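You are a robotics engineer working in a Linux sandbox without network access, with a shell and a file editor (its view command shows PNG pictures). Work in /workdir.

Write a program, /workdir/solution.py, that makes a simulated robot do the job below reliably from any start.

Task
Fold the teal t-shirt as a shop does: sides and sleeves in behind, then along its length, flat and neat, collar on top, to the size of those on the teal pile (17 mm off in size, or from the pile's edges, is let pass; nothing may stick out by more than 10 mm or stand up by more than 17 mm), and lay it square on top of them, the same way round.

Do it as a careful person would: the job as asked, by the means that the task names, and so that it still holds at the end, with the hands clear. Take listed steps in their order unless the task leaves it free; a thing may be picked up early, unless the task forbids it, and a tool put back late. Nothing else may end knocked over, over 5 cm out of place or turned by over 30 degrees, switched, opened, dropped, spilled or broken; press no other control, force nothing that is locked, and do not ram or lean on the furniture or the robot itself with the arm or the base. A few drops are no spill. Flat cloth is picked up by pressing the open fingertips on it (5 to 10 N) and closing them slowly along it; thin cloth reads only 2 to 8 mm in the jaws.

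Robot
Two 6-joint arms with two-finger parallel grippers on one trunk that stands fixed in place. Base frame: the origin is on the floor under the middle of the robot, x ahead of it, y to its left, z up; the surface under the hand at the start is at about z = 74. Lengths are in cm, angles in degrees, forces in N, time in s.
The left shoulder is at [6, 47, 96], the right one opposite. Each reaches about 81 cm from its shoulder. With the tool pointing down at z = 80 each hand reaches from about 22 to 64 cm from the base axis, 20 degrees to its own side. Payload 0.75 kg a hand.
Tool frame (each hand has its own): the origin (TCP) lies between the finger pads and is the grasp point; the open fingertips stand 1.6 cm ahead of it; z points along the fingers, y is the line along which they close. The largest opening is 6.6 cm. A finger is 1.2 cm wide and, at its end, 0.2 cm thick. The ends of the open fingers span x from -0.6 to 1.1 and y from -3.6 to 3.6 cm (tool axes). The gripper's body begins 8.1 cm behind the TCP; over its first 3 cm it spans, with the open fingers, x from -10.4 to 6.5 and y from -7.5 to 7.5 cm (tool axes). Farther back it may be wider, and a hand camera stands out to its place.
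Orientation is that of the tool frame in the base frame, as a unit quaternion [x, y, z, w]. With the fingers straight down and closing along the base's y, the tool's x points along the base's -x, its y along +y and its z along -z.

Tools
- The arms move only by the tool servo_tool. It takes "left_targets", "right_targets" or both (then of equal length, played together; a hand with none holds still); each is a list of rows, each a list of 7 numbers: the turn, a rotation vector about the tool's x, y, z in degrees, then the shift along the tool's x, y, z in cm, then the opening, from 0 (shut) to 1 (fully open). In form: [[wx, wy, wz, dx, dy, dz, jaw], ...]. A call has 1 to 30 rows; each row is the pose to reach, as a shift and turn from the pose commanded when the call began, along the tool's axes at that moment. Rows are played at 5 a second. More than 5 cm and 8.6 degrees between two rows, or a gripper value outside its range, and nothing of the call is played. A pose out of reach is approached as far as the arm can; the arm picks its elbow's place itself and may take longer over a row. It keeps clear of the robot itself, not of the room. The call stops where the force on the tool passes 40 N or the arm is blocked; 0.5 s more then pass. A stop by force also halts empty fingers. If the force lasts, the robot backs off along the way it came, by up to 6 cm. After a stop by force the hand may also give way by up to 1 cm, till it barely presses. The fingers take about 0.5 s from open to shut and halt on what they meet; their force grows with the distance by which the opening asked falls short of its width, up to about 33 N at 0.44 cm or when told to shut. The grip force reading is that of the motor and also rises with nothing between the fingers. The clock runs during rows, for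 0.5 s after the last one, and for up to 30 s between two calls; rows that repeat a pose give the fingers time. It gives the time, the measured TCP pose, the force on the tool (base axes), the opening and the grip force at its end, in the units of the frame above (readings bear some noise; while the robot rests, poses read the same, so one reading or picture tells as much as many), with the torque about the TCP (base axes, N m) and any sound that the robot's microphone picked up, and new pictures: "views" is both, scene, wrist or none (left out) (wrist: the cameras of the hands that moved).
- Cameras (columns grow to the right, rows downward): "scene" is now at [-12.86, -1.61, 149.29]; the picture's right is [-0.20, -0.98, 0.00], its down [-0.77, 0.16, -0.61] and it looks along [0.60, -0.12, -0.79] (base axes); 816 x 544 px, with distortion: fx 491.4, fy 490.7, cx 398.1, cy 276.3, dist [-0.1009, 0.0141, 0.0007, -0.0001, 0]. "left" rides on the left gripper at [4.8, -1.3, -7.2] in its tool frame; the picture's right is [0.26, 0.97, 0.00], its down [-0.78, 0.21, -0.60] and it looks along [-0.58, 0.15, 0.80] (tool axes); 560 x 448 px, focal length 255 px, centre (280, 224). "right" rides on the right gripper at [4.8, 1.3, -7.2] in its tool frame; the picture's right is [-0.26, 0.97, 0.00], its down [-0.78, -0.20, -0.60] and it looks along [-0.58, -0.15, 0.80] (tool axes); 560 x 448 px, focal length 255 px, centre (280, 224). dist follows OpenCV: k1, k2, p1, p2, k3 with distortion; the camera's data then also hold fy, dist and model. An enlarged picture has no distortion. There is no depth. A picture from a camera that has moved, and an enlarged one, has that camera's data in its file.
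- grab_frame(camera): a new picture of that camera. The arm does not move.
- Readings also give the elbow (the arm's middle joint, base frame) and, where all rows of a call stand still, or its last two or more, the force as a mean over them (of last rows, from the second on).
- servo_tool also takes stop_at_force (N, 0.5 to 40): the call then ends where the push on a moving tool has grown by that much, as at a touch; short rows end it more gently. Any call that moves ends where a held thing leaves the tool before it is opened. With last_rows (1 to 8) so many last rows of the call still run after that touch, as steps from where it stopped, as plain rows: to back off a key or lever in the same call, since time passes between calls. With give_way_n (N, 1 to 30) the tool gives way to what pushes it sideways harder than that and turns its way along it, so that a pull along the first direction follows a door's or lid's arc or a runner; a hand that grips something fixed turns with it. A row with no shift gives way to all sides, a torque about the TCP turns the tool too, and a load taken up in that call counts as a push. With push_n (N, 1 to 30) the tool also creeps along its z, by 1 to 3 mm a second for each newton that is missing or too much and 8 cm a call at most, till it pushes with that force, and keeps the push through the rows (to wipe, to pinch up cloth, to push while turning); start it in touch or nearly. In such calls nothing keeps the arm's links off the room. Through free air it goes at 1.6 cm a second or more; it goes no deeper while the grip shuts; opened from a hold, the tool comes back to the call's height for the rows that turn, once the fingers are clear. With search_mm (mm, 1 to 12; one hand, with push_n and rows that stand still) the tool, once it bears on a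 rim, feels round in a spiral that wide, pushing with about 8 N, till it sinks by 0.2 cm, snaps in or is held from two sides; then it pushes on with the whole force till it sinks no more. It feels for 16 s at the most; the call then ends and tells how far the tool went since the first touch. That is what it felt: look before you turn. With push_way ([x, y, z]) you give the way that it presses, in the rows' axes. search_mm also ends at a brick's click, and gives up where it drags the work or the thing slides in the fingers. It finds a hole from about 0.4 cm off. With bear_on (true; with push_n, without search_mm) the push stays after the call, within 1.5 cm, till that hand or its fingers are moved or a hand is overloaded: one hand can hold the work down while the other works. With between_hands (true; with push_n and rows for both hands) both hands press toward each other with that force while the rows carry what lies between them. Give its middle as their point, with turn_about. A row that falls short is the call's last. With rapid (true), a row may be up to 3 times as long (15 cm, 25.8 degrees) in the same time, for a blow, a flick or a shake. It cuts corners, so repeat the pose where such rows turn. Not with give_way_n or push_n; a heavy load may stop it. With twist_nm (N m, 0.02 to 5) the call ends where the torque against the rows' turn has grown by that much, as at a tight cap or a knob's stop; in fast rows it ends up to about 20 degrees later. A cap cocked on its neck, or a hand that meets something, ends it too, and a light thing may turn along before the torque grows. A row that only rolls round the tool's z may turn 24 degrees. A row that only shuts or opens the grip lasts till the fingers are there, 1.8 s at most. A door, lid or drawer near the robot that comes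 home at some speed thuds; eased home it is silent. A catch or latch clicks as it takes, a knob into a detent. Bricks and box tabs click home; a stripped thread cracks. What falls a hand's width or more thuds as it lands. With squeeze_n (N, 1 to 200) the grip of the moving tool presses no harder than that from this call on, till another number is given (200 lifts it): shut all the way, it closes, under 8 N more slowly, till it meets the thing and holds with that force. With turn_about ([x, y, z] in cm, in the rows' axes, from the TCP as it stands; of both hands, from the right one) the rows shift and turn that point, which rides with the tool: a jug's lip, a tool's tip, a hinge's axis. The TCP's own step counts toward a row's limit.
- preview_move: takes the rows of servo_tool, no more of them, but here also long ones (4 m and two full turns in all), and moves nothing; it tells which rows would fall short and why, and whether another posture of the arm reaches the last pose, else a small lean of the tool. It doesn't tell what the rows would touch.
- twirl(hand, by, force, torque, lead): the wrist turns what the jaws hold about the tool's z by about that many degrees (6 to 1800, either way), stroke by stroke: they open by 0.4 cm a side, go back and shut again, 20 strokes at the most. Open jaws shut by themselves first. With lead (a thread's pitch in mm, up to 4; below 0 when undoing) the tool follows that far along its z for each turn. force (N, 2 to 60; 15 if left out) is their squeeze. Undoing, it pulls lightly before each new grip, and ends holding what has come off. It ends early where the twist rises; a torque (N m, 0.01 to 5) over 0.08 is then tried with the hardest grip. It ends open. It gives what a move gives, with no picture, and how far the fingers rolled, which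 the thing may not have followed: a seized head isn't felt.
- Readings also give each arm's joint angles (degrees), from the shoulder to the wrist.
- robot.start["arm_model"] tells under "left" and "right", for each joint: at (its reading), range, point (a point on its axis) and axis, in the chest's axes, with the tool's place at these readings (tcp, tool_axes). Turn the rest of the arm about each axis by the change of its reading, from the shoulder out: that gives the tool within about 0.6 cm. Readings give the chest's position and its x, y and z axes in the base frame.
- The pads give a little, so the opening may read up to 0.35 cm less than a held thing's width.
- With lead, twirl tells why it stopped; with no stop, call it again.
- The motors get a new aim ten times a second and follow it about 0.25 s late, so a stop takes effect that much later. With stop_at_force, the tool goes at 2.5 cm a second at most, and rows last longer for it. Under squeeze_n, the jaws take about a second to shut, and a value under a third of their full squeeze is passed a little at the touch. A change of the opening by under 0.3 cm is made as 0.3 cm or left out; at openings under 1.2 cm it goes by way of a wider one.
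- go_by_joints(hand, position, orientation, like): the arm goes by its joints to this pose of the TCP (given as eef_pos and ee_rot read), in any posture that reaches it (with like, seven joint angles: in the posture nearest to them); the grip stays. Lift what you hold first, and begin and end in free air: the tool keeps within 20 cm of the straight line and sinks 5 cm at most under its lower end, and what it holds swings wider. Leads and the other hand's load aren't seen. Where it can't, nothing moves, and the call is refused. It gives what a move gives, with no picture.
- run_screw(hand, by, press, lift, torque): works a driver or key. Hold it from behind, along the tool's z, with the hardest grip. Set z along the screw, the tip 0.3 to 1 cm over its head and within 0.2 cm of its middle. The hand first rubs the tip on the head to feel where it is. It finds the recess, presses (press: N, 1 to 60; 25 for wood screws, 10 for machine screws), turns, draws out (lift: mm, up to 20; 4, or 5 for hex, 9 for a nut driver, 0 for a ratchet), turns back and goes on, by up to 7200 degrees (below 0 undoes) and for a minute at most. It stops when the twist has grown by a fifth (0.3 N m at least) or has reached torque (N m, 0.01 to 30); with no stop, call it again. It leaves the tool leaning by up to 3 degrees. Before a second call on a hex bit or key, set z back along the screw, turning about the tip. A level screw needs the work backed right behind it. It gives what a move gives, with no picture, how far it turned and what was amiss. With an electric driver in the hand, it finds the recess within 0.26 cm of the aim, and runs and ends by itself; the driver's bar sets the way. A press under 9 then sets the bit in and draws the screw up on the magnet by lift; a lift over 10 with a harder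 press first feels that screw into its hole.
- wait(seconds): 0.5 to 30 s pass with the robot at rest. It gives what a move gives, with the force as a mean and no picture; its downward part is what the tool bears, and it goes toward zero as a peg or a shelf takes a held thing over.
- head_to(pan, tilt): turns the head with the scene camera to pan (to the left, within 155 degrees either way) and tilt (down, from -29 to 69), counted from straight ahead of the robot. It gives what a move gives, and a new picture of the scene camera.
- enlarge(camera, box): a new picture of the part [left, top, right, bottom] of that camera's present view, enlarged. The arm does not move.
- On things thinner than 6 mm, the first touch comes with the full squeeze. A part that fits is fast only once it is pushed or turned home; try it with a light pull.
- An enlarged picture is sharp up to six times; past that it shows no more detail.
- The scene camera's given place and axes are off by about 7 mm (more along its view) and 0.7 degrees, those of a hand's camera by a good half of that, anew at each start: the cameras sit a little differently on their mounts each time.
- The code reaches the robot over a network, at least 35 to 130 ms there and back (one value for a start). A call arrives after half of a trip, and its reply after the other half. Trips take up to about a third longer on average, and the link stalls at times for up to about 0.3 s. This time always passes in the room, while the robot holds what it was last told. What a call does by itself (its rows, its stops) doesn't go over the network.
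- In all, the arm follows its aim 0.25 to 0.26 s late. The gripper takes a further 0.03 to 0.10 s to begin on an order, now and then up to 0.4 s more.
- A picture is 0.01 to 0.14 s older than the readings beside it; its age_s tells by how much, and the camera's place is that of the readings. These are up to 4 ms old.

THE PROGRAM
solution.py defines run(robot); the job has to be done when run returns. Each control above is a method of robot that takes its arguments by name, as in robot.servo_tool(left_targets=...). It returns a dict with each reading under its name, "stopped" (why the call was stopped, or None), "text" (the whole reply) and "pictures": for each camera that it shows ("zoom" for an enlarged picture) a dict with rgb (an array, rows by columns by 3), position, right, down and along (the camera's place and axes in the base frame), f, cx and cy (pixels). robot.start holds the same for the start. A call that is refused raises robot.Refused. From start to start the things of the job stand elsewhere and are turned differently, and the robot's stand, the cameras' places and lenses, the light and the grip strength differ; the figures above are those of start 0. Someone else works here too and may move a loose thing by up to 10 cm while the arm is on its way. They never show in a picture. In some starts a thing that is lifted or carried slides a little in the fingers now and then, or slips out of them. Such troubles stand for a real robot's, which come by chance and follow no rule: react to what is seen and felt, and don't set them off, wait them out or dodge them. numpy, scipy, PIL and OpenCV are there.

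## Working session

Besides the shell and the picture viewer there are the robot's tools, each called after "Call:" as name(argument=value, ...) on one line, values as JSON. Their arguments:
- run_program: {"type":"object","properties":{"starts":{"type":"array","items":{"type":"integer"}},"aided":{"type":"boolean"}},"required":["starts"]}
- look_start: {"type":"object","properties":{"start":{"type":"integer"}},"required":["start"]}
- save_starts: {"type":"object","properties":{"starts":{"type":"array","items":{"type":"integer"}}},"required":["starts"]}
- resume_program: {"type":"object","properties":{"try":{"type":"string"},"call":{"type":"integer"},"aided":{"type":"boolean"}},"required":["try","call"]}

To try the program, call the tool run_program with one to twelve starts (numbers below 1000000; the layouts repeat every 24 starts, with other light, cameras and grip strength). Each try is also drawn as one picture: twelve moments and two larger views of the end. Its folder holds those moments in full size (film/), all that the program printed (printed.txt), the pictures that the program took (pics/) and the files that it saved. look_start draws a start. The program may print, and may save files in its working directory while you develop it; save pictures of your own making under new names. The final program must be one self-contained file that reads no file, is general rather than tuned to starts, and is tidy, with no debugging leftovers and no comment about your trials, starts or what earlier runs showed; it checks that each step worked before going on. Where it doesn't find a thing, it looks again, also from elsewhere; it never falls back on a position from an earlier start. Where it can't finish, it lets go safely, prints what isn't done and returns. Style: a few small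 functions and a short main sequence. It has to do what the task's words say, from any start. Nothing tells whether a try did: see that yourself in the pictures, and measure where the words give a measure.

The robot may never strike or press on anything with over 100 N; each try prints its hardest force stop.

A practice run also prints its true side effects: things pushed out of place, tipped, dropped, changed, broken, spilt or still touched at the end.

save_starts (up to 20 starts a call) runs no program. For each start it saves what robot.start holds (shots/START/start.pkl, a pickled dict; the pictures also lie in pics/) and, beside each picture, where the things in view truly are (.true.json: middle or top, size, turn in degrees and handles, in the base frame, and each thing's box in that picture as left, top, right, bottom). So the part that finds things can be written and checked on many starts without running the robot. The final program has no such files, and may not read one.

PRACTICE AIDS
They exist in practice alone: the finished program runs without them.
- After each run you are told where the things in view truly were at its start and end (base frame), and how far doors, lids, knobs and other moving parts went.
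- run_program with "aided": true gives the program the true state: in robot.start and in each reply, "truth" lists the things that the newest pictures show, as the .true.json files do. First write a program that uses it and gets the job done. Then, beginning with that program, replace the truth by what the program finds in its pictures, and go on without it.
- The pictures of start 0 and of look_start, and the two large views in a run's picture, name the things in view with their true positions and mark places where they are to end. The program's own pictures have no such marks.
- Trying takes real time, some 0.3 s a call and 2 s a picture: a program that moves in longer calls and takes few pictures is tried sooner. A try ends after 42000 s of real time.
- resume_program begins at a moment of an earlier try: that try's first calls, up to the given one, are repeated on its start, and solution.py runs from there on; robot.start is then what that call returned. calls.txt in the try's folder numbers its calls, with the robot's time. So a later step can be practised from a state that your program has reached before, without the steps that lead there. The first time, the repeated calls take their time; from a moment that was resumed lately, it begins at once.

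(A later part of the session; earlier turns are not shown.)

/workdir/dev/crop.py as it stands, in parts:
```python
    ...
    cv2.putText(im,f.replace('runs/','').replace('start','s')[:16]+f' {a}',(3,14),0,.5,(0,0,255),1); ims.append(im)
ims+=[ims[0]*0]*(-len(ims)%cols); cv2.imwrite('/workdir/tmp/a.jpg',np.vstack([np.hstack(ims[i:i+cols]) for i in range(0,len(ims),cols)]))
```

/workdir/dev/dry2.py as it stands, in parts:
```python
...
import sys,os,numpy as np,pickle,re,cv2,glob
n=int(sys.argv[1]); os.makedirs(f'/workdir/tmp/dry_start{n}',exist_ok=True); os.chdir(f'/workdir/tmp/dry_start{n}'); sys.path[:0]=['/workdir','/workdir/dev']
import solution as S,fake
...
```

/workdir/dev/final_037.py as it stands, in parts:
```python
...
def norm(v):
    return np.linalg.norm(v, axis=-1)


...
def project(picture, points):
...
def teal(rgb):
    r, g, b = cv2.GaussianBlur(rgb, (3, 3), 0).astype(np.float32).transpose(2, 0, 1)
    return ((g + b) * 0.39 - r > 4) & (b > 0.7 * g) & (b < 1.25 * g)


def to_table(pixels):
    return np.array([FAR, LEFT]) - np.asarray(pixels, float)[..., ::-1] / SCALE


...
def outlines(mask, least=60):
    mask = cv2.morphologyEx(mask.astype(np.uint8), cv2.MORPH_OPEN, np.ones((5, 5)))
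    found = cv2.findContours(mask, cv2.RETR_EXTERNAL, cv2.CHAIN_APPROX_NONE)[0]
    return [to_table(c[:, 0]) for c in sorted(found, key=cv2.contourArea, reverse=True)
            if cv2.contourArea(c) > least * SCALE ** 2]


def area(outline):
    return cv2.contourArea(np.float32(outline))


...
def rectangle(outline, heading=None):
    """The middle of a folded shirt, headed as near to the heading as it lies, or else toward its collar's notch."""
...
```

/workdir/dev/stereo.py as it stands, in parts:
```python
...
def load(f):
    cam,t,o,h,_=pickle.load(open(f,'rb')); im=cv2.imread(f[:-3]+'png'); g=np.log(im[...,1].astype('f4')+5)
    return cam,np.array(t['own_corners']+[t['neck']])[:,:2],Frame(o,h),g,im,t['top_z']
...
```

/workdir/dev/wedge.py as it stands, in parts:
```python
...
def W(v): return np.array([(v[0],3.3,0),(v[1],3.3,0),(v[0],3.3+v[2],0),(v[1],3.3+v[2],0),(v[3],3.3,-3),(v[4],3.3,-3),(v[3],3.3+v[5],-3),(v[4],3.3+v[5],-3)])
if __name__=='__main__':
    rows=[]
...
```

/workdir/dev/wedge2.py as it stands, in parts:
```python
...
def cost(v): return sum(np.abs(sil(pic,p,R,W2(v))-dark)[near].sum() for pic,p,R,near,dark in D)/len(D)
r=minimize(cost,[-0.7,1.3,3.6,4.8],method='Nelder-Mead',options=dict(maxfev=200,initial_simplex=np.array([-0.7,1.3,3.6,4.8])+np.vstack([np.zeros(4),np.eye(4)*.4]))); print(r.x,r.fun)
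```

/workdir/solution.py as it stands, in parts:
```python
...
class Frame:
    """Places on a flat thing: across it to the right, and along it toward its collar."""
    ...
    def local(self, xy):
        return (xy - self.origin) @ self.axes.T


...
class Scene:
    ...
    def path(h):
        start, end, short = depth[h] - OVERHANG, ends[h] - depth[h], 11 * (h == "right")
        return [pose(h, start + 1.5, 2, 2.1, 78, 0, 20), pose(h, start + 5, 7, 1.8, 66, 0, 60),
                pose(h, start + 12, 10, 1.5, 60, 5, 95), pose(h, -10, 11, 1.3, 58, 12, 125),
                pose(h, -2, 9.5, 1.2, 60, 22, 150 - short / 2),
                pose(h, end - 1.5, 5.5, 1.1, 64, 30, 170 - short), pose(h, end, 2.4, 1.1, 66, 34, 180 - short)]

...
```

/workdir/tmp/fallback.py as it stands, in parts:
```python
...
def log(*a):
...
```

```bash
cd /workdir; cat > dev/truthtab.py <<'EOF'
import glob,pickle,numpy as np,sys
sys.path.insert(0,'/workdir')
import solution as S
np.set_printoptions(suppress=True,linewidth=220,precision=1)
for d in sorted(glob.glob('runs/03[45]_start*')):
    fs=sorted(glob.glob(d+'/*_z_laid.pkl'))
    for f in fs:
        cam,t,o,h,fo=pickle.load(open(f,'rb'))
        if not t: continue
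        if fo:
            P=S.Frame(fo['centre'][:2],fo['yaw']+90)
            src='true'
        else: P=S.Frame(o,h); src='seen'
        c=np.array(t['corners'])
        print(f[5:],src,t['top_z'],'centre',P.local(np.array(t['centre'][:2])),t['centre'][2],'corners',P.local(c[:,:2]).round(1).tolist(),c[:,2],'neck',P.local(np.array(t['neck'][:2])),t['neck'][2],t['lies_open'])
EOF
python3 dev/truthtab.py | cut -c1-260
```

```text
034_start100/20_z_laid.pkl seen 82.4 centre [-0.4 -1.4] 79.6 corners [[9.1, -10.9], [8.1, 9.9], [-6.3, 11.6], [-10.5, -9.1]] [79.8 78.6 78.7 79.1] neck [-0.7 11.4] 78.6 0.3
034_start100/22_z_laid.pkl seen 81.7 centre [-0.3 -1.3] 79.4 corners [[9.5, -11.3], [7.7, 10.3], [-6.7, 11.4], [-10.2, -9.4]] [78.3 78.7 78.8 79.1] neck [-1.2 11.5] 78.6 0.3
034_start100/24_z_laid.pkl seen 81.7 centre [ 0.1 -1.7] 79.4 corners [[9.9, -11.7], [8.0, 9.9], [-6.4, 10.9], [-9.8, -9.9]] [78.3 78.7 78.8 79.1] neck [-0.9 11.1] 78.6 0.3
034_start100/25_z_laid.pkl seen 81.7 centre [-0.1 -1.4] 79.4 corners [[9.9, -11.1], [8.0, 10.3], [-6.4, 11.4], [-10.0, -9.3]] [78.4 78.6 78.8 79.2] neck [-0.8 11.6] 78.6 0.31
034_start100/26_z_laid.pkl seen 81.7 centre [ 0.1 -0.8] 79.4 corners [[10.7, -9.8], [7.4, 11.1], [-7.1, 11.5], [-9.3, -9.6]] [78.5 78.6 78.8 79.2] neck [-1.6 11.9] 78.6 0.31
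034_start100/27_z_laid.pkl seen 81.8 centre [-1.1 -1.1] 79.4 corners [[-10.4, -9.3], [9.0, -10.9], [6.9, 10.6], [-7.6, 11.5]] [78.  78.4 78.6 78.8] neck [-2.  11.7] 78.6 0.3
034_start100/28_z_laid.pkl seen 81.8 centre [-1.  -1.1] 79.4 corners [[-10.7, -8.9], [8.7, -11.0], [7.4, 10.3], [-7.2, 11.8]] [78.1 78.4 78.6 78.8] neck [-1.5 11.8] 78.6 0.3
034_start102/20_z_laid.pkl seen 82.4 centre [-0.  -1.8] 79.6 corners [[10.1, -11.3], [7.9, 10.2], [-9.5, 8.9], [-8.4, -11.0]] [78.8 79.5 80.7 80.3] neck [-0.9 11.2] 78.3 0.31
034_start102/22_z_laid.pkl seen 81.9 centre [-0.  -1.9] 79.5 corners [[10.4, -11.1], [7.1, 10.5], [-10.0, 8.1], [-8.0, -11.4]] [78.3 79.8 80.6 79.8] neck [-1.7 10.8] 78.3 0.31
034_start102/24_z_laid.pkl seen 81.9 centre [ 0.4 -1.6] 79.5 corners [[10.9, -10.8], [7.4, 10.8], [-9.6, 8.3], [-7.4, -11.3]] [78.3 79.8 80.6 79.8] neck [-1.4 11. ] 78.3 0.31
034_start102/25_z_laid.pkl seen 81.9 centre [ 0.6 -1.9] 79.5 corners [[11.1, -11.0], [7.5, 10.6], [-9.6, 8.1], [-7.1, -11.6]] [78.3 79.8 80.6 79.8] neck [-1.3 10.9] 78.3 0.31
034_start102/26_z_laid.pkl seen 82.0 centre [-0.1 -0.5] 79.5 corners [[10.1, -9.7], [7.7, 11.5], [-9.6, 10.2], [-8.5, -9.6]] [78.9 79.7 80.5 79.9] neck [-1.1 12.4] 78.3 0.31
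034_start102/27_z_laid.pkl seen 82.0 centre [-0.5 -1.1] 79.5 corners [[-8.9, -10.2], [9.8, -10.3], [7.3, 10.9], [-10.1, 9.6]] [79.9 79.  79.7 80.3] neck [-1.4 11.9] 78.3 0.31
034_start102/28_z_laid.pkl seen 82.0 centre [-0.5 -1.3] 79.5 corners [[-8.8, -10.5], [9.8, -10.3], [7.0, 10.9], [-10.4, 9.3]] [79.9 79.  79.7 80.2] neck [-1.7 11.7] 78.3 0.32
034_start102/29_z_laid.pkl seen 82.0 centre [-0.5 -1.2] 79.5 corners [[-8.7, -10.5], [9.8, -10.3], [7.0, 10.9], [-10.4, 9.3]] [79.9 79.  79.7 80.2] neck [-1.7 11.7] 78.3 0.31
034_start103/20_z_laid.pkl seen 82.3 centre [-0.4 -1. ] 79.6 corners [[9.2, -10.5], [8.6, 9.5], [-8.3, 11.2], [-9.8, -9.3]] [79.9 79.  79.7 79.4] neck [-1.1 11.3] 78.3 0.3
034_start103/22_z_laid.pkl seen 82.1 centre [-0.3 -1. ] 79.5 corners [[9.3, -10.8], [8.6, 9.5], [-9.0, 10.4], [-8.7, -10.0]] [78.7 78.9 79.6 79.1] neck [-1.2 11.1] 78.3 0.31
034_start103/24_z_laid.pkl seen 82.1 centre [ 0.5 -1.3] 79.5 corners [[10.5, -10.7], [8.9, 9.6], [-8.7, 9.7], [-7.5, -10.7]] [78.7 78.9 79.6 79.1] neck [-0.9 10.7] 78.3 0.31
034_start103/25_z_laid.pkl seen 82.1 centre [ 0.7 -1.1] 79.5 corners [[11.2, -10.0], [8.7, 10.1], [-8.7, 9.6], [-6.9, -10.7]] [78.7 78.9 79.6 79.2] neck [-1.1 11. ] 78.3 0.31
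034_start103/26_z_laid.pkl seen 82.1 centre [0.4 2.4] 79.5 corners [[10.5, -6.9], [9.0, 13.1], [-8.6, 13.5], [-7.8, -6.8]] [78.8 78.8 79.6 79.2] neck [-0.9 14.5] 78.3 0.3
034_start103/27_z_laid.pkl seen 82.1 centre [0.3 2.1] 79.5 corners [[10.7, -7.0], [8.9, 12.8], [-8.6, 13.2], [-7.8, -7.1]] [79.8 78.8 79.6 79.2] neck [-0.9 14.2] 78.3 0.3
034_start103/28_z_laid.pkl seen 82.1 centre [0.3 0.4] 79.5 corners [[10.8, -8.7], [8.8, 11.1], [-8.7, 11.6], [-7.8, -8.8]] [79.8 78.8 79.6 79.2] neck [-0.8 12.6] 78.3 0.31
034_start103/29_z_laid.pkl seen 82.1 centre [-0.5 -0.3] 79.5 corners [[9.5, -9.8], [8.3, 10.1], [-8.4, 11.8], [-9.0, -9.3]] [79.8 78.7 79.9 79.2] neck [-1.3 11.9] 78.3 0.3
034_start104/20_z_laid.pkl seen 82.5 centre [-1.4 -1.9] 79.5 corners [[4.8, 10.7], [-9.1, 10.5], [-10.9, -10.1], [8.1, -11.6]] [78.8 79.3 78.6 80.3] neck [-0.8 10.6] 78.3 0.29
034_start104/22_z_laid.pkl seen 81.8 centre [-1.4 -2.1] 79.4 corners [[7.6, 7.5], [-9.2, 10.1], [-10.8, -10.2], [8.2, -12.0]] [78.9 79.5 78.1 78.9] neck [-1.  10.4] 78.3 0.3
034_start104/24_z_laid.pkl seen 81.8 centre [-0.7 -1.8] 79.4 corners [[7.5, 8.5], [-9.4, 9.8], [-9.4, -10.6], [9.7, -10.9]] [78.9 79.5 78.1 78.9] neck [-1.3 10.7] 78.3 0.3
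034_start104/25_z_laid.pkl seen 81.9 centre [-0.6 -1.3] 79.4 corners [[9.7, -10.4], [7.8, 8.8], [-9.0, 10.4], [-9.5, -10.1]] [78.9 78.8 79.5 78.1] neck [-0.9 11.2] 78.3 0.3
034_start104/26_z_laid.pkl seen 81.8 centre [-0.5 -0.9] 79.4 corners [[9.7, -10.3], [8.0, 9.0], [-8.8, 10.8], [-9.5, -9.6]] [78.8 78.8 79.5 78.1] neck [-0.6 11.5] 78.3 0.3
034_start104/27_z_laid.pkl seen 81.8 centre [-0.3 -1.1] 79.4 corners [[9.8, -10.7], [8.4, 8.8], [-8.4, 10.8], [-9.5, -9.6]] [78.8 78.8 79.5 78.1] neck [-0.2 11.4] 78.3 0.3
034_start105/20_z_laid.pkl seen 82.0 centre [ 0.3 -1.1] 79.5 corners [[10.4, 8.1], [-8.1, 10.7], [-9.3, -10.3], [9.7, -11.0]] [79.2 79.5 79.7 79.4] neck [-0.7 11.6] 78.3 0.31
034_start105/22_z_laid.pkl seen 81.8 centre [ 0.3 -1.1] 79.5 corners [[10.4, 8.1], [-8.2, 10.6], [-8.8, -10.5], [9.7, -11.2]] [79.4 79.5 79.3 79. ] neck [-0.8 11.6] 78.3 0.31
034_start105/24_z_laid.pkl seen 81.8 centre [ 0.4 -1.5] 79.5 corners [[10.0, 8.2], [-8.7, 9.7], [-8.1, -11.4], [10.4, -11.1]] [79.4 79.5 79.3 79. ] neck [-1.4 11.1] 78.3 0.31
034_start105/25_z_laid.pkl seen 81.8 centre [ 0.5 -1.7] 79.5 corners [[10.4, -11.3], [10.0, 8.0], [-8.6, 9.6], [-8.2, -11.6]] [78.9 79.4 79.5 79.3] neck [-1.3 10.8] 78.3 0.31
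034_start105/26_z_laid.pkl seen 81.8 centre [ 0.4 -0.7] 79.5 corners [[10.7, -9.8], [9.5, 9.3], [-9.1, 10.2], [-7.9, -11.0]] [79.  79.4 79.5 79.2] neck [-1.9 11.7] 78.3 0.31
034_start105/27_z_laid.pkl seen 81.8 centre [-0.1 -0.6] 79.5 corners [[10.4, -9.7], [9.0, 9.5], [-9.7, 10.2], [-8.3, -10.9]] [79.  79.4 79.4 79.2] neck [-2.4 12. ] 78.3 0.31
034_start105/28_z_laid.pkl seen 81.8 centre [ 0.  -1.6] 79.5 corners [[-8.7, -11.5], [10.0, -11.2], [9.6, 8.1], [-9.1, 9.6]] [79.3 79.  79.4 79.4] neck [-1.8 11. ] 78.3 0.31
034_start105/29_z_laid.pkl seen 81.8 centre [-0.4 -1.1] 79.5 corners [[-9.1, -11.0], [9.6, -10.7], [9.2, 8.5], [-9.4, 10.2]] [79.2 79.  79.5 79.4] neck [-2.  11.6] 78.3 0.31
034_start105/30_z_laid.pkl seen 81.8 centre [ 0. -1.] 79.5 corners [[-8.7, -10.9], [9.9, -10.6], [9.5, 8.6], [-9.0, 10.2]] [79.3 79.  79.5 79.3] neck [-1.8 11.7] 78.3 0.31
034_start107/20_z_laid.pkl seen 81.9 centre [-0.2 -1.2] 79.6 corners [[9.3, 8.6], [-9.0, 10.7], [-9.3, -10.4], [9.2, -10.9]] [79.4 79.2 79.5 81.1] neck [-0.9 11.4] 78.3 0.3
034_start107/22_z_laid.pkl seen 81.9 centre [-0.2 -1.3] 79.5 corners [[9.3, 8.6], [-9.0, 10.6], [-8.9, -10.3], [9.6, -10.7]] [79.4 79.5 79.2 79.7] neck [-1.  11.3] 78.3 0.3
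034_start107/24_z_laid.pkl seen 81.9 centre [ 0.6 -1.5] 79.5 corners [[9.5, 8.9], [-8.8, 9.9], [-7.6, -11.0], [10.9, -10.4]] [79.4 79.5 79.2 79.7] neck [-0.9 11. ] 78.3 0.3
034_start107/25_z_laid.pkl seen 81.8 centre [ 0.6 -0.8] 79.5 corners [[11.2, -9.5], [9.3, 9.8], [-9.0, 10.3], [-7.4, -10.5]] [79.8 79.3 79.4 79.2] neck [-1.1 11.7] 78.3 0.31
034_start107/26_z_laid.pkl seen 81.8 centre [-0.2 -0.1] 79.5 corners [[9.9, -9.5], [9.3, 9.9], [-9.0, 11.7], [-8.7, -9.3]] [79.8 79.4 79.4 79.2] neck [-1.  12.5] 78.3 0.31
034_start107/27_z_laid.pkl seen 82.0 centre [-1.1 -0.5] 79.5 corners [[-9.5, -10.0], [9.3, -9.7], [8.0, 9.7], [-10.3, 11.0]] [79.3 79.8 79.3 79.4] neck [-2.4 12. ] 78.3 0.31
034_start107/28_z_laid.pkl seen 81.9 centre [-1.2 -0.8] 79.5 corners [[-9.9, -9.9], [8.7, -10.3], [8.4, 9.1], [-9.9, 11.1]] [79.3 79.9 79.3 79.4] neck [-1.8 12. ] 78.2 0.31
034_start97/30_z_laid.pkl seen 81.7 centre [-0.3 -1. ] 79.5 corners [[9.4, 8.5], [-8.5, 11.5], [-9.8, -9.8], [8.6, -10.5]] [79.4 79.4 80.4 79.3] neck [-1.1 11.7] 78.2 0.31
034_start97/32_z_laid.pkl seen 81.8 centre [-0.2 -1. ] 79.5 corners [[8.8, -10.0], [8.5, 9.6], [-8.3, 11.5], [-8.4, -10.7]] [80.  78.5 79.6 79.3] neck [-1.  11.7] 78.2 0.31
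034_start97/34_z_laid.pkl seen 81.8 centre [-0.1 -1.5] 79.5 corners [[8.9, -10.5], [8.6, 9.1], [-8.2, 11.0], [-8.3, -11.2]] [80.  78.5 79.6 79.3] neck [-0.9 11.2] 78.2 0.31
034_start97/35_z_laid.pkl seen 81.7 centre [-0.1 -1.3] 79.5 corners [[8.9, -10.4], [9.8, 8.0], [-8.1, 11.2], [-9.2, -10.1]] [80.  79.2 79.4 80.2] neck [-0.7 11.5] 78.1 0.31
034_start97/36_z_laid.pkl seen 81.7 centre [-0.3 -0.3] 79.5 corners [[8.7, -9.4], [8.4, 10.2], [-8.3, 12.2], [-9.5, -9.2]] [80.1 78.5 79.3 80.3] neck [-0.9 12.5] 78.0 0.31
034_start97/37_z_laid.pkl seen 81.7 centre [-0.6 -0.7] 79.5 corners [[-9.0, -10.3], [8.6, -9.7], [7.9, 9.9], [-8.9, 11.6]] [79.3 80.1 78.5 79.3] neck [-1.5 12.1] 78.0 0.31
034_start97/38_z_laid.pkl seen 81.7 centre [-0.6 -0.3] 79.5 corners [[-9.3, -9.7], [8.2, -9.6], [8.4, 10.1], [-8.4, 12.3]] [79.3 80.1 78.6 79.2] neck [-0.9 12.6] 78.0 0.3
034_start97/39_z_laid.pkl seen 81.7 centre [-0.4 -0.3] 79.5 corners [[-9.4, -9.5], [8.1, -9.8], [8.6, 9.9], [-7.9, 12.5]] [79.5 80.1 78.6 79.2] neck [-0.5 12.7] 77.9 0.31
034_start98/24_z_laid.pkl seen 83.5 centre [-0.5 -2.1] 79.5 corners [[9.2, 7.3], [-9.7, 8.8], [-11.0, -10.5], [8.9, -11.2]] [79.6 81.7 78.9 79.8] neck [-0.3  9.9] 78.3 0.31
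034_start98/26_z_laid.pkl seen 82.6 centre [-0.1 -1.8] 79.4 corners [[9.4, 7.7], [-9.4, 8.9], [-10.6, -10.5], [9.2, -10.9]] [79.6 81.8 78.3 78.8] neck [-0.1 10.1] 78.3 0.31
034_start98/28_z_laid.pkl seen 82.6 centre [ 1.  -1.6] 79.4 corners [[10.0, 8.3], [-8.9, 8.6], [-9.1, -10.8], [10.7, -10.2]] [79.6 81.8 78.3 78.8] neck [ 0.4 10.3] 78.3 0.31
034_start98/29_z_laid.pkl seen 82.6 centre [ 0.9 -1.7] 79.4 corners [[10.5, -10.4], [10.0, 8.2], [-8.9, 8.6], [-9.3, -10.7]] [78.8 79.5 81.8 78.2] neck [ 0.4 10.3] 78.3 0.31
034_start98/30_z_laid.pkl seen 82.6 centre [ 0.9 -1.6] 79.4 corners [[10.5, -10.5], [10.1, 8.1], [-8.6, 8.8], [-9.3, -10.5]] [78.8 79.5 81.7 77.9] neck [ 0.6 10.3] 78.3 0.3
034_start98/31_z_laid.pkl seen 82.6 centre [ 0.7 -0.6] 79.4 corners [[10.6, -9.2], [9.6, 9.4], [-9.2, 9.5], [-9.2, -9.9]] [78.9 79.4 81.7 78. ] neck [ 0.  11.3] 78.3 0.31
034_start98/32_z_laid.pkl seen 82.7 centre [ 0.6 -0.5] 79.4 corners [[10.8, -8.7], [9.5, 9.7], [-9.4, 9.5], [-9.1, -9.9]] [78.8 79.4 81.7 78. ] neck [-0.1 11.4] 78.3 0.31
034_start98/33_z_laid.pkl seen 82.6 centre [ 0.1 -0.6] 79.4 corners [[10.5, -8.6], [8.7, 9.9], [-10.2, 9.1], [-9.4, -10.3]] [78.8 79.4 81.7 77.9] neck [-1.1 11.2] 78.3 0.31
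034_start98/34_z_laid.pkl seen 82.5 centre [ 0.4 -0.4] 79.4 corners [[10.8, -8.4], [8.7, 10.2], [-10.2, 9.2], [-9.1, -10.1]] [78.8 79.4 81.6 77.9] neck [-1.  11.5] 78.3 0.31
034_start98/35_z_laid.pkl seen 82.5 centre [-0.2 -0.4] 79.4 corners [[10.0, -8.6], [8.3, 9.9], [-10.5, 9.5], [-9.9, -9.9]] [78.8 79.4 81.4 77.9] neck [-1.3 11.5] 78.3 0.31
035_start108/37_z_laid.pkl seen 83.3 centre [-0.7 -1.8] 79.7 corners [[8.7, 7.1], [-9.7, 9.3], [-9.2, -10.8], [9.4, -10.1]] [78.7 81.3 79.1 79.2] neck [-0.2  9.8] 79.1 0.29
035_start108/39_z_laid.pkl seen 82.0 centre [-0.4 -1.7] 79.4 corners [[8.9, 7.2], [-9.6, 9.1], [-8.9, -10.8], [8.4, -11.4]] [79.5 81.  79.5 79.3] neck [ 0.1 10.1] 79.1 0.3
035_start108/41_z_laid.pkl seen 82.0 centre [ 0.5 -1.2] 79.4 corners [[9.2, 8.3], [-9.4, 9.0], [-7.4, -10.8], [9.9, -10.3]] [79.5 81.  79.5 79.3] neck [ 0.2 10.6] 79.1 0.3
035_start108/42_z_laid.pkl seen 82.0 centre [ 0.2 -0.9] 79.4 corners [[9.4, -10.2], [9.3, 8.2], [-9.4, 9.7], [-8.1, -10.2]] [79.3 79.5 81.  79.3] neck [ 0.4 10.8] 79.0 0.3
035_start108/43_z_laid.pkl seen 82.0 centre [ 0.3 -1.1] 79.4 corners [[9.4, -10.4], [9.5, 8.1], [-9.2, 9.6], [-8.1, -10.3]] [79.3 79.5 81.  79.3] neck [ 0.5 10.8] 79.0 0.3
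035_start108/44_z_laid.pkl seen 82.0 centre [ 0.2 -0.9] 79.4 corners [[9.5, -10.2], [8.1, 9.5], [-9.4, 9.6], [-8.1, -10.3]] [79.3 80.  80.9 79.3] neck [ 0.3 10.9] 79.0 0.3
035_start108/45_z_laid.pkl seen 82.2 centre [-0.1 -0.6] 79.4 corners [[10.0, -8.8], [7.7, 9.8], [-9.8, 9.8], [-8.3, -10.0]] [78.5 80.  80.9 79.3] neck [-0.1 11.2] 79.0 0.3
035_start109/19_z_laid.pkl seen 82.1 centre [ 0.9 -0.8] 79.5 corners [[9.7, 9.4], [-5.6, 12.6], [-9.2, -9.5], [10.3, -10.4]] [78.4 79.1 79.9 80. ] neck [ 0.3 12. ] 77.7 0.31
035_start109/21_z_laid.pkl seen 81.7 centre [ 1.1 -0.4] 79.4 corners [[9.7, 9.9], [-6.5, 12.5], [-8.2, -9.1], [10.6, -9.8]] [79.2 78.6 79.8 80. ] neck [-0.  12.3] 77.5 0.3
035_start110/19_z_laid.pkl seen 82.2 centre [-0.6 -1. ] 79.5 corners [[9.0, 9.0], [-9.5, 10.1], [-10.3, -10.2], [9.1, -10.5]] [78.9 80.1 78.9 80.1] neck [-0.1 11.5] 78.1 0.31
035_start110/21_z_laid.pkl seen 81.6 centre [-0.2 -0.7] 79.3 corners [[9.8, -10.3], [9.2, 9.2], [-9.5, 10.0], [-9.8, -10.3]] [79.  78.4 80.3 79.3] neck [-0.  11.9] 78.0 0.31
035_start110/23_z_laid.pkl seen 81.6 centre [ 0.7 -1.4] 79.3 corners [[11.2, -10.5], [9.6, 9.0], [-9.1, 8.9], [-8.4, -11.4]] [79.  78.4 80.3 79.3] neck [ 0.2 11.2] 78.0 0.31
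035_start110/24_z_laid.pkl seen 81.6 centre [0.3 0.4] 79.3 corners [[10.6, -9.0], [9.5, 10.6], [-9.2, 10.9], [-9.1, -9.4]] [79.  78.4 80.  79.3] neck [ 0.2 13.1] 77.9 0.32
035_start110/25_z_laid.pkl seen 81.6 centre [0.1 0.2] 79.3 corners [[10.5, -9.1], [9.1, 10.4], [-9.6, 10.6], [-9.2, -9.8]] [79.  78.3 80.  79.2] neck [-0.1 12.8] 77.9 0.32
035_start111/19_z_laid.pkl seen 81.8 centre [-0.2 -1.9] 79.5 corners [[6.9, 9.7], [-5.5, 12.8], [-9.7, -10.2], [9.6, -11.2]] [79.3 78.9 79.3 80.9] neck [-0.9 11.2] 78.3 0.29
035_start111/21_z_laid.pkl seen 81.4 centre [ 0.1 -1.7] 79.3 corners [[9.9, -11.0], [7.6, 9.4], [-5.7, 12.7], [-9.3, -10.3]] [79.4 79.  78.8 80.3] neck [-1.  11.2] 78.3 0.3
035_start111/23_z_laid.pkl seen 81.4 centre [ 0.3 -1.9] 79.3 corners [[10.5, -10.7], [7.4, 9.5], [-6.1, 12.2], [-8.7, -10.9]] [79.4 79.  78.8 80.3] neck [-1.3 11. ] 78.3 0.3
035_start111/24_z_laid.pkl seen 81.4 centre [ 0.3 -1.5] 79.3 corners [[10.5, -10.4], [7.5, 9.8], [-5.9, 12.5], [-8.7, -10.5]] [79.4 78.9 78.8 80.3] neck [-1.1 11.4] 78.3 0.3
035_start111/25_z_laid.pkl seen 81.4 centre [ 0.1 -0.8] 79.3 corners [[10.1, -10.0], [7.6, 10.4], [-5.8, 13.5], [-9.2, -9.5]] [79.4 78.8 78.8 80.3] neck [-1.  12.2] 78.3 0.3
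035_start112/19_z_laid.pkl seen 82.2 centre [ 0.4 -1. ] 79.6 corners [[8.9, 9.4], [-7.2, 11.0], [-8.4, -10.2], [9.9, -10.7]] [79.4 78.9 79.4 79.7] neck [ 0.2 12.1] 78.0 0.31
035_start112/21_z_laid.pkl seen 81.5 centre [ 0.6 -1.1] 79.3 corners [[9.4, 9.2], [-6.8, 10.9], [-8.8, -9.6], [10.0, -10.9]] [79.4 78.8 79.9 79.2] neck [ 0.6 12.1] 78.0 0.31
035_start113/23_z_laid.pkl seen 82.0 centre [ 0.4 -1.4] 79.5 corners [[10.0, 8.8], [-9.3, 9.5], [-9.9, -10.2], [10.2, -10.6]] [78.8 80.2 78.9 81.1] neck [-0.1 11.3] 78.3 0.32
035_start113/25_z_laid.pkl seen 81.4 centre [ 0.6 -1.3] 79.3 corners [[10.7, 8.3], [-8.8, 9.6], [-9.8, -10.1], [9.7, -11.2]] [79.7 79.9 79.1 79.4] neck [ 0.2 11.5] 78.3 0.33
035_start115/19_z_laid.pkl seen 82.2 centre [-1.1 -1. ] 79.6 corners [[8.4, -10.1], [8.1, 9.8], [-9.0, 10.5], [-9.7, -10.3]] [81.1 78.7 80.8 79.2] neck [-1.6 11.7] 78.0 0.3
035_start115/21_z_laid.pkl seen 81.4 centre [-0.8 -1. ] 79.3 corners [[8.6, -10.3], [7.7, 10.4], [-8.4, 10.4], [-9.2, -10.4]] [80.5 78.6 80.6 79.7] neck [-1.1 11.9] 78.0 0.3
035_start115/23_z_laid.pkl seen 81.4 centre [-0.3 -1.6] 79.3 corners [[9.6, -10.4], [7.6, 10.2], [-8.5, 9.4], [-8.2, -11.5]] [80.5 78.6 80.6 79.7] neck [-1.3 11.2] 78.0 0.3
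035_start115/24_z_laid.pkl seen 81.4 centre [-0.6 -0.2] 79.3 corners [[8.7, -9.8], [8.2, 11.0], [-8.0, 11.4], [-9.2, -9.5]] [80.4 78.6 80.4 79.5] neck [-0.7 12.7] 78.0 0.31
035_start115/25_z_laid.pkl true 81.6 centre [-0.9 -1.1] 79.3 corners [[-9.6, -10.4], [8.5, -10.7], [7.9, 10.1], [-8.2, 10.6]] [79.4 80.4 78.6 80.4] neck [-0.9 11.8] 77.9 0.31
035_start115/26_z_laid.pkl seen 81.6 centre [-1.1 -0.3] 79.3 corners [[8.2, -10.0], [7.8, 10.8], [-8.3, 11.3], [-9.9, -9.5]] [80.4 78.6 80.3 79.4] neck [-0.9 12.6] 78.0 0.3
```

```bash
cd /workdir; cmp solution.py dev/final_037.py && echo same; cat dev/variants.txt; grep -n -A16 "^def pat_flat" dev/main_035.py; for d in runs/035_start*; do if grep -q PAT $d/log.txt; then echo "== $d"; grep PAT $d/log.txt | cut -d' ' -f2- | tr '\n' ';' | cut -c1-700; echo; fi; done
```

```text
same
V = dict(real=99999)
1072:def pat_flat(scene):
1073-    """Presses flat the corners of the fold and the places where the sleeves lie."""
1074-    arms, pile = scene.arms, scene.pile
1075-    for spot in V["pats"]:
1076-        R, _ = pinch_pose("right", pile(spot), pile.heading - 90)
1077-        arms.press({"right": (at(pile(spot), PILE + 1.2), R, 0.4)}, 9)
1078-        arms.move({"right": [arms.shifted("right", 6 * UP)]})
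1079-        height_now(scene, spot)  # dev
1080-    arms.park("right")
1081-
1082-
1083-def check_result(scene):
1084-    """Makes sure that the shirt covers the pile, collar over collar, with nothing hanging out."""
1085-    eye, pile = scene.eye, scene.pile
1086-    low, high = pile.local(scene.look_at_both()), pile.local(eye.raised(scene.shirt, 6.3))
1087-    collar = neckline(scene.view, lambda p: eye.raised(pile(p * [-1, 1] + [0, high[:, 1].max() - 0.3]), -6.2))
1088-    verdict(scene, None)  # dev
== runs/035_start108
PAT (-5.5, -3.5) 83.2;PAT (6, -3.5) 83.0;PAT (7, -9.3) 82.2;PAT (-7, -9.3) 82.1;PAT (0, -9.3) 82.1;PAT (-6, 2) 82.0;PAT (6, 2) 82.0;PAT (0, -3) 82.0;

== runs/035_start109
PAT (7, -9.3) 82.0;PAT (-7, -9.3) 82.1;PAT (-5.5, -3.5) 81.8;PAT (6, -3.5) 81.7;PAT (0, -9.3) 81.6;PAT (-6, 2) 81.6;PAT (6, 2) 81.6;PAT (0, -3) 81.7;

== runs/035_start110
PAT (-5.5, -3.5) 82.2;PAT (6, -3.5) 81.7;PAT (7, -9.3) 81.7;PAT (-7, -9.3) 81.7;PAT (0, -9.3) 81.7;PAT (-6, 2) 81.6;PAT (6, 2) 81.6;PAT (0, -3) 81.6;

== runs/035_start111
PAT (7, -9.3) 81.8;PAT (-7, -9.3) 81.7;PAT (-5.5, -3.5) 81.5;PAT (6, -3.5) 81.4;PAT (0, -9.3) 81.5;PAT (-6, 2) 81.4;PAT (6, 2) 81.4;PAT (0, -3) 81.4;

== runs/035_start112
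PAT (-5.5, -3.5) 81.8;PAT (6, -3.5) 81.8;PAT (7, -9.3) 81.7;PAT (-7, -9.3) 81.5;PAT (0, -9.3) 81.5;PAT (-6, 2) 81.5;PAT (6, 2) 81.5;PAT (0, -3) 81.5;

== runs/035_start113
PAT (7, -9.3) 82.0;PAT (-7, -9.3) 81.9;PAT (-5.5, -3.5) 81.8;PAT (6, -3.5) 81.7;PAT (0, -9.3) 81.8;PAT (-6, 2) 81.4;PAT (6, 2) 81.4;PAT (0, -3) 81.4;

== runs/035_start115
PAT (7, -9.3) 82.0;PAT (-7, -9.3) 81.8;PAT (-5.5, -3.5) 81.7;PAT (6, -3.5) 81.7;PAT (0, -9.3) 81.7;PAT (-6, 2) 81.4;PAT (6, 2) 81.4;PAT (0, -3) 81.4;
```

```bash
cd /workdir; cat dev/stereo.py | head -60; ls runs/035_start110/pics | tail -30 | tr '\n' ' '; for s in 132 133 134 135 136 137 138 139 141 142 143; do echo -n "$s: "; ls runs/037_start$s/pics/*_zoom.png | tail -8 | xargs -n1 basename | cut -c1-3 | tr '\n' ' '; echo; done
```

```text
import sys,glob,pickle,cv2,numpy as np,os
os.chdir('/workdir/tmp'); sys.path.insert(0,'/workdir')
from solution import project,Frame,angle,norm
from scipy.optimize import minimize
S=12; u,v=np.meshgrid(np.arange(-13,13,1/S),np.arange(14,-14,-1/S))
def load(f):
    cam,t,o,h,_=pickle.load(open(f,'rb')); im=cv2.imread(f[:-3]+'png'); g=np.log(im[...,1].astype('f4')+5)
    return cam,np.array(t['own_corners']+[t['neck']])[:,:2],Frame(o,h),g,im,t['top_z']
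def warp(V,F,z,src=3):
    p=project(V[0],np.dstack([F(np.dstack([u,v])),u*0+z])).astype('f4'); return cv2.remap(V[src],p[...,0],p[...,1],cv2.INTER_LINEAR)
def hp(a): a=cv2.GaussianBlur(a,(0,0),1)-cv2.GaussianBlur(a,(0,0),4); return a/np.sqrt(cv2.GaussianBlur(a*a,(0,0),6)+1e-6)
outs=[]
for d in sys.argv[1:]:
    fs=sorted(glob.glob(d+'/*z_laid.pkl'))[2:]; Vs=[load(f) for f in fs]; A=Vs[0]; FA=A[2]; loc=FA.local(A[1]); Fs=[FA]
    for B in Vs[1:]:
        a,b=(loc-loc.mean(0))@[1,1j],(B[1]-B[1].mean(0))@[1,1j]; F=Frame((0,0),90+np.degrees(np.angle(np.sum(b*a.conj())))); Fs.append(Frame(B[1].mean(0)-F(loc.mean(0)),F.heading))
    zs=np.arange(77.5,83.6,.15); ref=[hp(warp(A,FA,z)) for z in zs]; vol=0; m=(abs(u)<8)&(abs(v)<9)
    for B,F in list(zip(Vs,Fs))[1:4]:
        ws=[hp(warp(B,F,z)) for z in zs]; e=(F.local(B[0]['position'][:2])-FA.local(A[0]['position'][:2])); e=e/norm(e); best=None
        for s in np.arange(-6,7,1.5):
            M=np.float32([[1,0,-e[1]*s],[0,1,-e[0]*s]]); c=np.array([cv2.GaussianBlur(r*cv2.warpAffine(w,M,w.shape[::-1]),(0,0),8) for r,w in zip(ref,ws)]); q=c.max(0)[m].mean()
            if best is None or q>best[0]: best=q,c
        k=best[1].argmax(0)
        if np.isscalar(vol): vol=best[1]; k0=k
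        else: vol=vol+np.roll(best[1],int(np.median((k0-k)[m])),0)
    H=zs[vol.argmax(0)]; H=cv2.medianBlur(H.astype('f4'),5); ok=vol.max(0)>.35*np.median(vol.max(0)[m])+.3*np.median(vol.max(0)[m]); mm=ok&(abs(u)<8.5)&(abs(v)<10)
    H+=A[5]-np.percentile(H[mm],99); print(d[-12:],'top',A[5],'median',np.median(H[mm]).round(2),'p10/90',np.percentile(H[mm],[10,90]).round(1))
    c=cv2.applyColorMap(np.uint8(np.clip((H-79.5)/3*255,0,255)),cv2.COLORMAP_JET); c[~ok]=0; t=warp(A,FA,81,4)
    for k in range(-10,11,5):
        for im in (c,t): cv2.line(im,((k+13)*S,0),((k+13)*S,6),(255,255,255)); cv2.line(im,(0,(14-k)*S),(6,(14-k)*S),(255,255,255))
    cv2.putText(t,d[-8:],(3,20),0,.5,(0,0,255)); outs.append(np.vstack([t,c]))
outs+=[outs[0]*0]*(-len(outs)%4); cv2.imwrite('a.jpg',np.vstack([np.hstack(outs[i:i+4]) for i in range(0,len(outs),4)]))
205_zoom.json 205_zoom.png 212_zoom.json 212_zoom.png 217_zoom.json 217_zoom.png 223_zoom.json 223_zoom.png 230_zoom.json 230_zoom.png 232_zoom.json 232_zoom.png 233_zoom.json 233_zoom.png 235_right.json 235_right.png 237_zoom.json 237_zoom.png 238_zoom.json 238_zoom.png 245_zoom.json 245_zoom.png 246_zoom.json 246_zoom.png 253_zoom.json 253_zoom.png 254_zoom.json 254_zoom.png 256_right.json 256_right.png 132: 183 193 201 206 242 243 250 256 
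133: 164 171 177 215 216 223 230 236 
134: 164 170 205 206 213 219 226 233 
135: 156 166 174 180 215 216 222 229 
136: 183 188 226 227 234 241 247 254 
137: 576 584 589 624 625 631 637 643 
138: 164 170 213 214 220 227 234 240 
139: 157 172 177 217 218 224 231 238 
141: 209 214 251 252 258 265 271 278 
142: 172 177 216 217 223 230 237 243 
143: 206 216 223 229 265 266 273 279 
```

```bash
cd /workdir; cat > dev/measure.py <<'EOF'
"""height maps and sizes of the finished packets from the program's own last pictures"""
import sys,glob,json,cv2,numpy as np
sys.path.insert(0,'/workdir/dev')
import final_037 as P
from final_037 import project,Frame,norm,teal
from scipy.optimize import minimize
S=10; u,v=np.meshgrid(np.arange(-15,15,1/S),np.arange(16,-16,-1/S)); UV=np.dstack([u,v]); Z0=80.6
def load(f):
    cam={k:np.array(x) for k,x in json.load(open(f[:-3]+'json')).items()}; im=cv2.imread(f)[...,::-1].copy()
    return cam,np.log(im[...,1].astype('f4')+5),im
def warp(V,F,z,src=1,uv=UV):
    p=project(V[0],np.dstack([F(uv),uv[...,0]*0+z])).astype('f4'); return cv2.remap(V[src],p[...,0],p[...,1],cv2.INTER_CUBIC)
def hp(a,s=1.2): a=cv2.GaussianBlur(a,(0,0),s)-cv2.GaussianBlur(a,(0,0),4*s); return a/np.sqrt(cv2.GaussianBlur(a*a,(0,0),5*s)+1e-6)
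def rough(V):
    xy=P.to_table(np.stack(np.meshgrid(np.arange(1360),np.arange(740)),-1)); p=project(V[0],np.dstack([xy,xy[...,0]*0+79])).astype('f4')
    o=P.outlines(teal(cv2.remap(V[2],p[...,0],p[...,1],cv2.INTER_LINEAR)),200)[0]; return o
def register(A,FA,B,guess):
    ref=hp(warp(A,FA,Z0),1.6)[80:240,80:220]; best=(-1,)
    for h in guess.heading+np.arange(-14,14.1,1):
        F=Frame(guess.origin,h); c=cv2.matchTemplate(hp(warp(B,F,Z0),1.6)[40:280,40:260],ref,cv2.TM_CCOEFF_NORMED); _,q,_,l=cv2.minMaxLoc(c)
        if q>best[0]: best=q,Frame(F((l[0]-40)/S,-(l[1]-40)/S),h)
    return best
def job(d):
    fs=sorted(glob.glob(d+'/pics/*_zoom.png')); Vs=[]
    for f in fs[::-1]:
        V=load(f)
        if V[0]['f']>700 or abs(V[0]['right'][0])>.05: continue
        o=rough(V)
        if P.area(o)>600: break
        if not Vs or norm(o.mean(0)-Vs[0][1].mean(0))>1: Vs.insert(0,(V,o))
    A=Vs[0][0]; FA=P.rectangle(Vs[0][1],-89); Fs=[FA]
    for B,o in Vs[1:]:
        r=P.rectangle(o,0); q,F=max((register(A,FA,B,Frame(r.origin,r.heading+k)) for k in (-90,0,90)),key=lambda x:x[0]); Fs.append(F)
    zs=np.arange(77.3,84,.1); m=(abs(u)<7)&(abs(v)<8); W=[[hp(warp(B,F,z)) for z in zs] for (B,_),F in zip(Vs,Fs)]
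    def pair(i,j,F=None):
        w=W[j] if F is None else [hp(warp(Vs[j][0],F,z)) for z in zs[10:55:2]]; r=W[i] if F is None else W[i][10:55:2]
        return np.array([cv2.GaussianBlur(a*b,(0,0),7) for a,b in zip(r,w)])
    for j in range(1,len(Vs)):
        F=Fs[j]; e=F.local(Vs[j][0][0]['position'][:2])-FA.local(A[0]['position'][:2]); e=e/norm(e); n=np.array([-e[1],e[0]])
        mk=lambda x:Frame(F(x[0]*n*.2),F.heading+x[1])
        x=minimize(lambda x:-pair(0,j,mk(x)).max(0)[m].mean(),[0,0],method='Nelder-Mead',options=dict(initial_simplex=[[0,0],[1,0],[0,1]],maxfev=30)).x
        F=mk(x); 
        dz=np.median(zs[10:55:2][pair(0,j,F).argmax(0)][m])-Z0
        base=F.local(Vs[j][0][0]['position'][:2])-FA.local(A[0]['position'][:2])
        Fs[j]=F=min((Frame(F(s*base*dz/69),F.heading) for s in (-1,1)),key=lambda G:abs(np.median(zs[10:55:2][pair(0,j,G).argmax(0)][m])-Z0))
        W[j]=[hp(warp(Vs[j][0],F,z)) for z in zs]
    vol=sum(pair(i,j) for i in range(len(Vs)) for j in range(i+1,len(Vs)))
    inside=np.array([np.min([warp((B[0],np.float32(teal(B[2]))),F,z) for (B,_),F in zip(Vs,Fs)],0)>.5 for z in zs])
    vol=np.where(inside,vol,-9); H=cv2.medianBlur(zs[vol.argmax(0)].astype('f4'),5); q=vol.max(0); ok=q>.5*np.median(q[m]); ok=cv2.morphologyEx(np.uint8(ok),cv2.MORPH_OPEN,np.ones((7,7)))>0
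    mm=ok&(abs(u)<9)&(abs(v)<11.5); med=np.median(H[mm]); Hs=np.where(mm,cv2.erode(np.where(mm,H,0).astype('f4'),np.ones((5,5))),0); k=np.unravel_index(Hs.argmax(),H.shape)
    hull=inside[np.argmin(abs(zs-79.6))]; rows=np.nonzero(hull.any(1))[0]; cols=np.nonzero(hull.any(0))[0]
    txt=f'{d[-12:]} views {len(Vs)} peak over median {Hs.max()-med:.1f} at ({u[k]:.0f},{v[k]:.0f}) p90 {np.percentile(H[mm],90)-med:.1f} hull {np.ptp(cols)/S:.1f} x {np.ptp(rows)/S:.1f}'
    c=cv2.applyColorMap(np.uint8(np.clip((H-med+1.5)/3.5*255,0,255)),cv2.COLORMAP_JET); c[~ok]=0; t=warp(A,FA,80,2)[...,::-1].copy()
    cv2.drawContours(t,cv2.findContours(np.uint8(hull),cv2.RETR_EXTERNAL,cv2.CHAIN_APPROX_NONE)[0],-1,(0,0,255),1)
    cv2.putText(t,d[-8:],(3,20),0,.5,(0,0,255)); return txt,np.vstack([t,c])
if __name__=='__main__':
    from multiprocessing import Pool
    cv2.setNumThreads(1)
    res=Pool(6).map(job,sys.argv[1:]); outs=[r[1] for r in res]; print('\n'.join(r[0] for r in res))
    outs+=[outs[0]*0]*(-len(outs)%6); cv2.imwrite('/workdir/tmp/a.jpg',np.vstack([np.hstack(outs[i:i+6]) for i in range(0,len(outs),6)]))
EOF
nproc; time python3 dev/measure.py runs/037_start13[2-9] runs/037_start14[123]
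```

```text
2
037_start132 views 3 peak over median 2.3 at (-6,-10) p90 0.5 hull 21.3 x 22.2
037_start133 views 4 peak over median 1.9 at (-8,-6) p90 1.1 hull 21.3 x 21.9
037_start134 views 5 peak over median 0.9 at (-8,6) p90 0.6 hull 21.0 x 22.6
037_start135 views 3 peak over median 0.8 at (8,3) p90 0.5 hull 21.2 x 22.6
037_start136 views 5 peak over median 3.1 at (-5,6) p90 0.7 hull 20.7 x 22.5
037_start137 views 4 peak over median 1.6 at (-7,-2) p90 0.7 hull 21.9 x 23.3
037_start138 views 5 peak over median 1.3 at (-7,7) p90 0.7 hull 20.5 x 22.5
037_start139 views 4 peak over median 1.0 at (-8,9) p90 0.7 hull 21.2 x 23.0
037_start141 views 5 peak over median 1.7 at (-8,4) p90 0.8 hull 21.6 x 22.6
037_start142 views 5 peak over median 2.9 at (-7,1) p90 0.8 hull 21.9 x 22.7
037_start143 views 3 peak over median 3.0 at (-7,2) p90 0.9 hull 21.1 x 22.5
real	3m1.283s
user	5m52.386s
sys	0m3.952s
```

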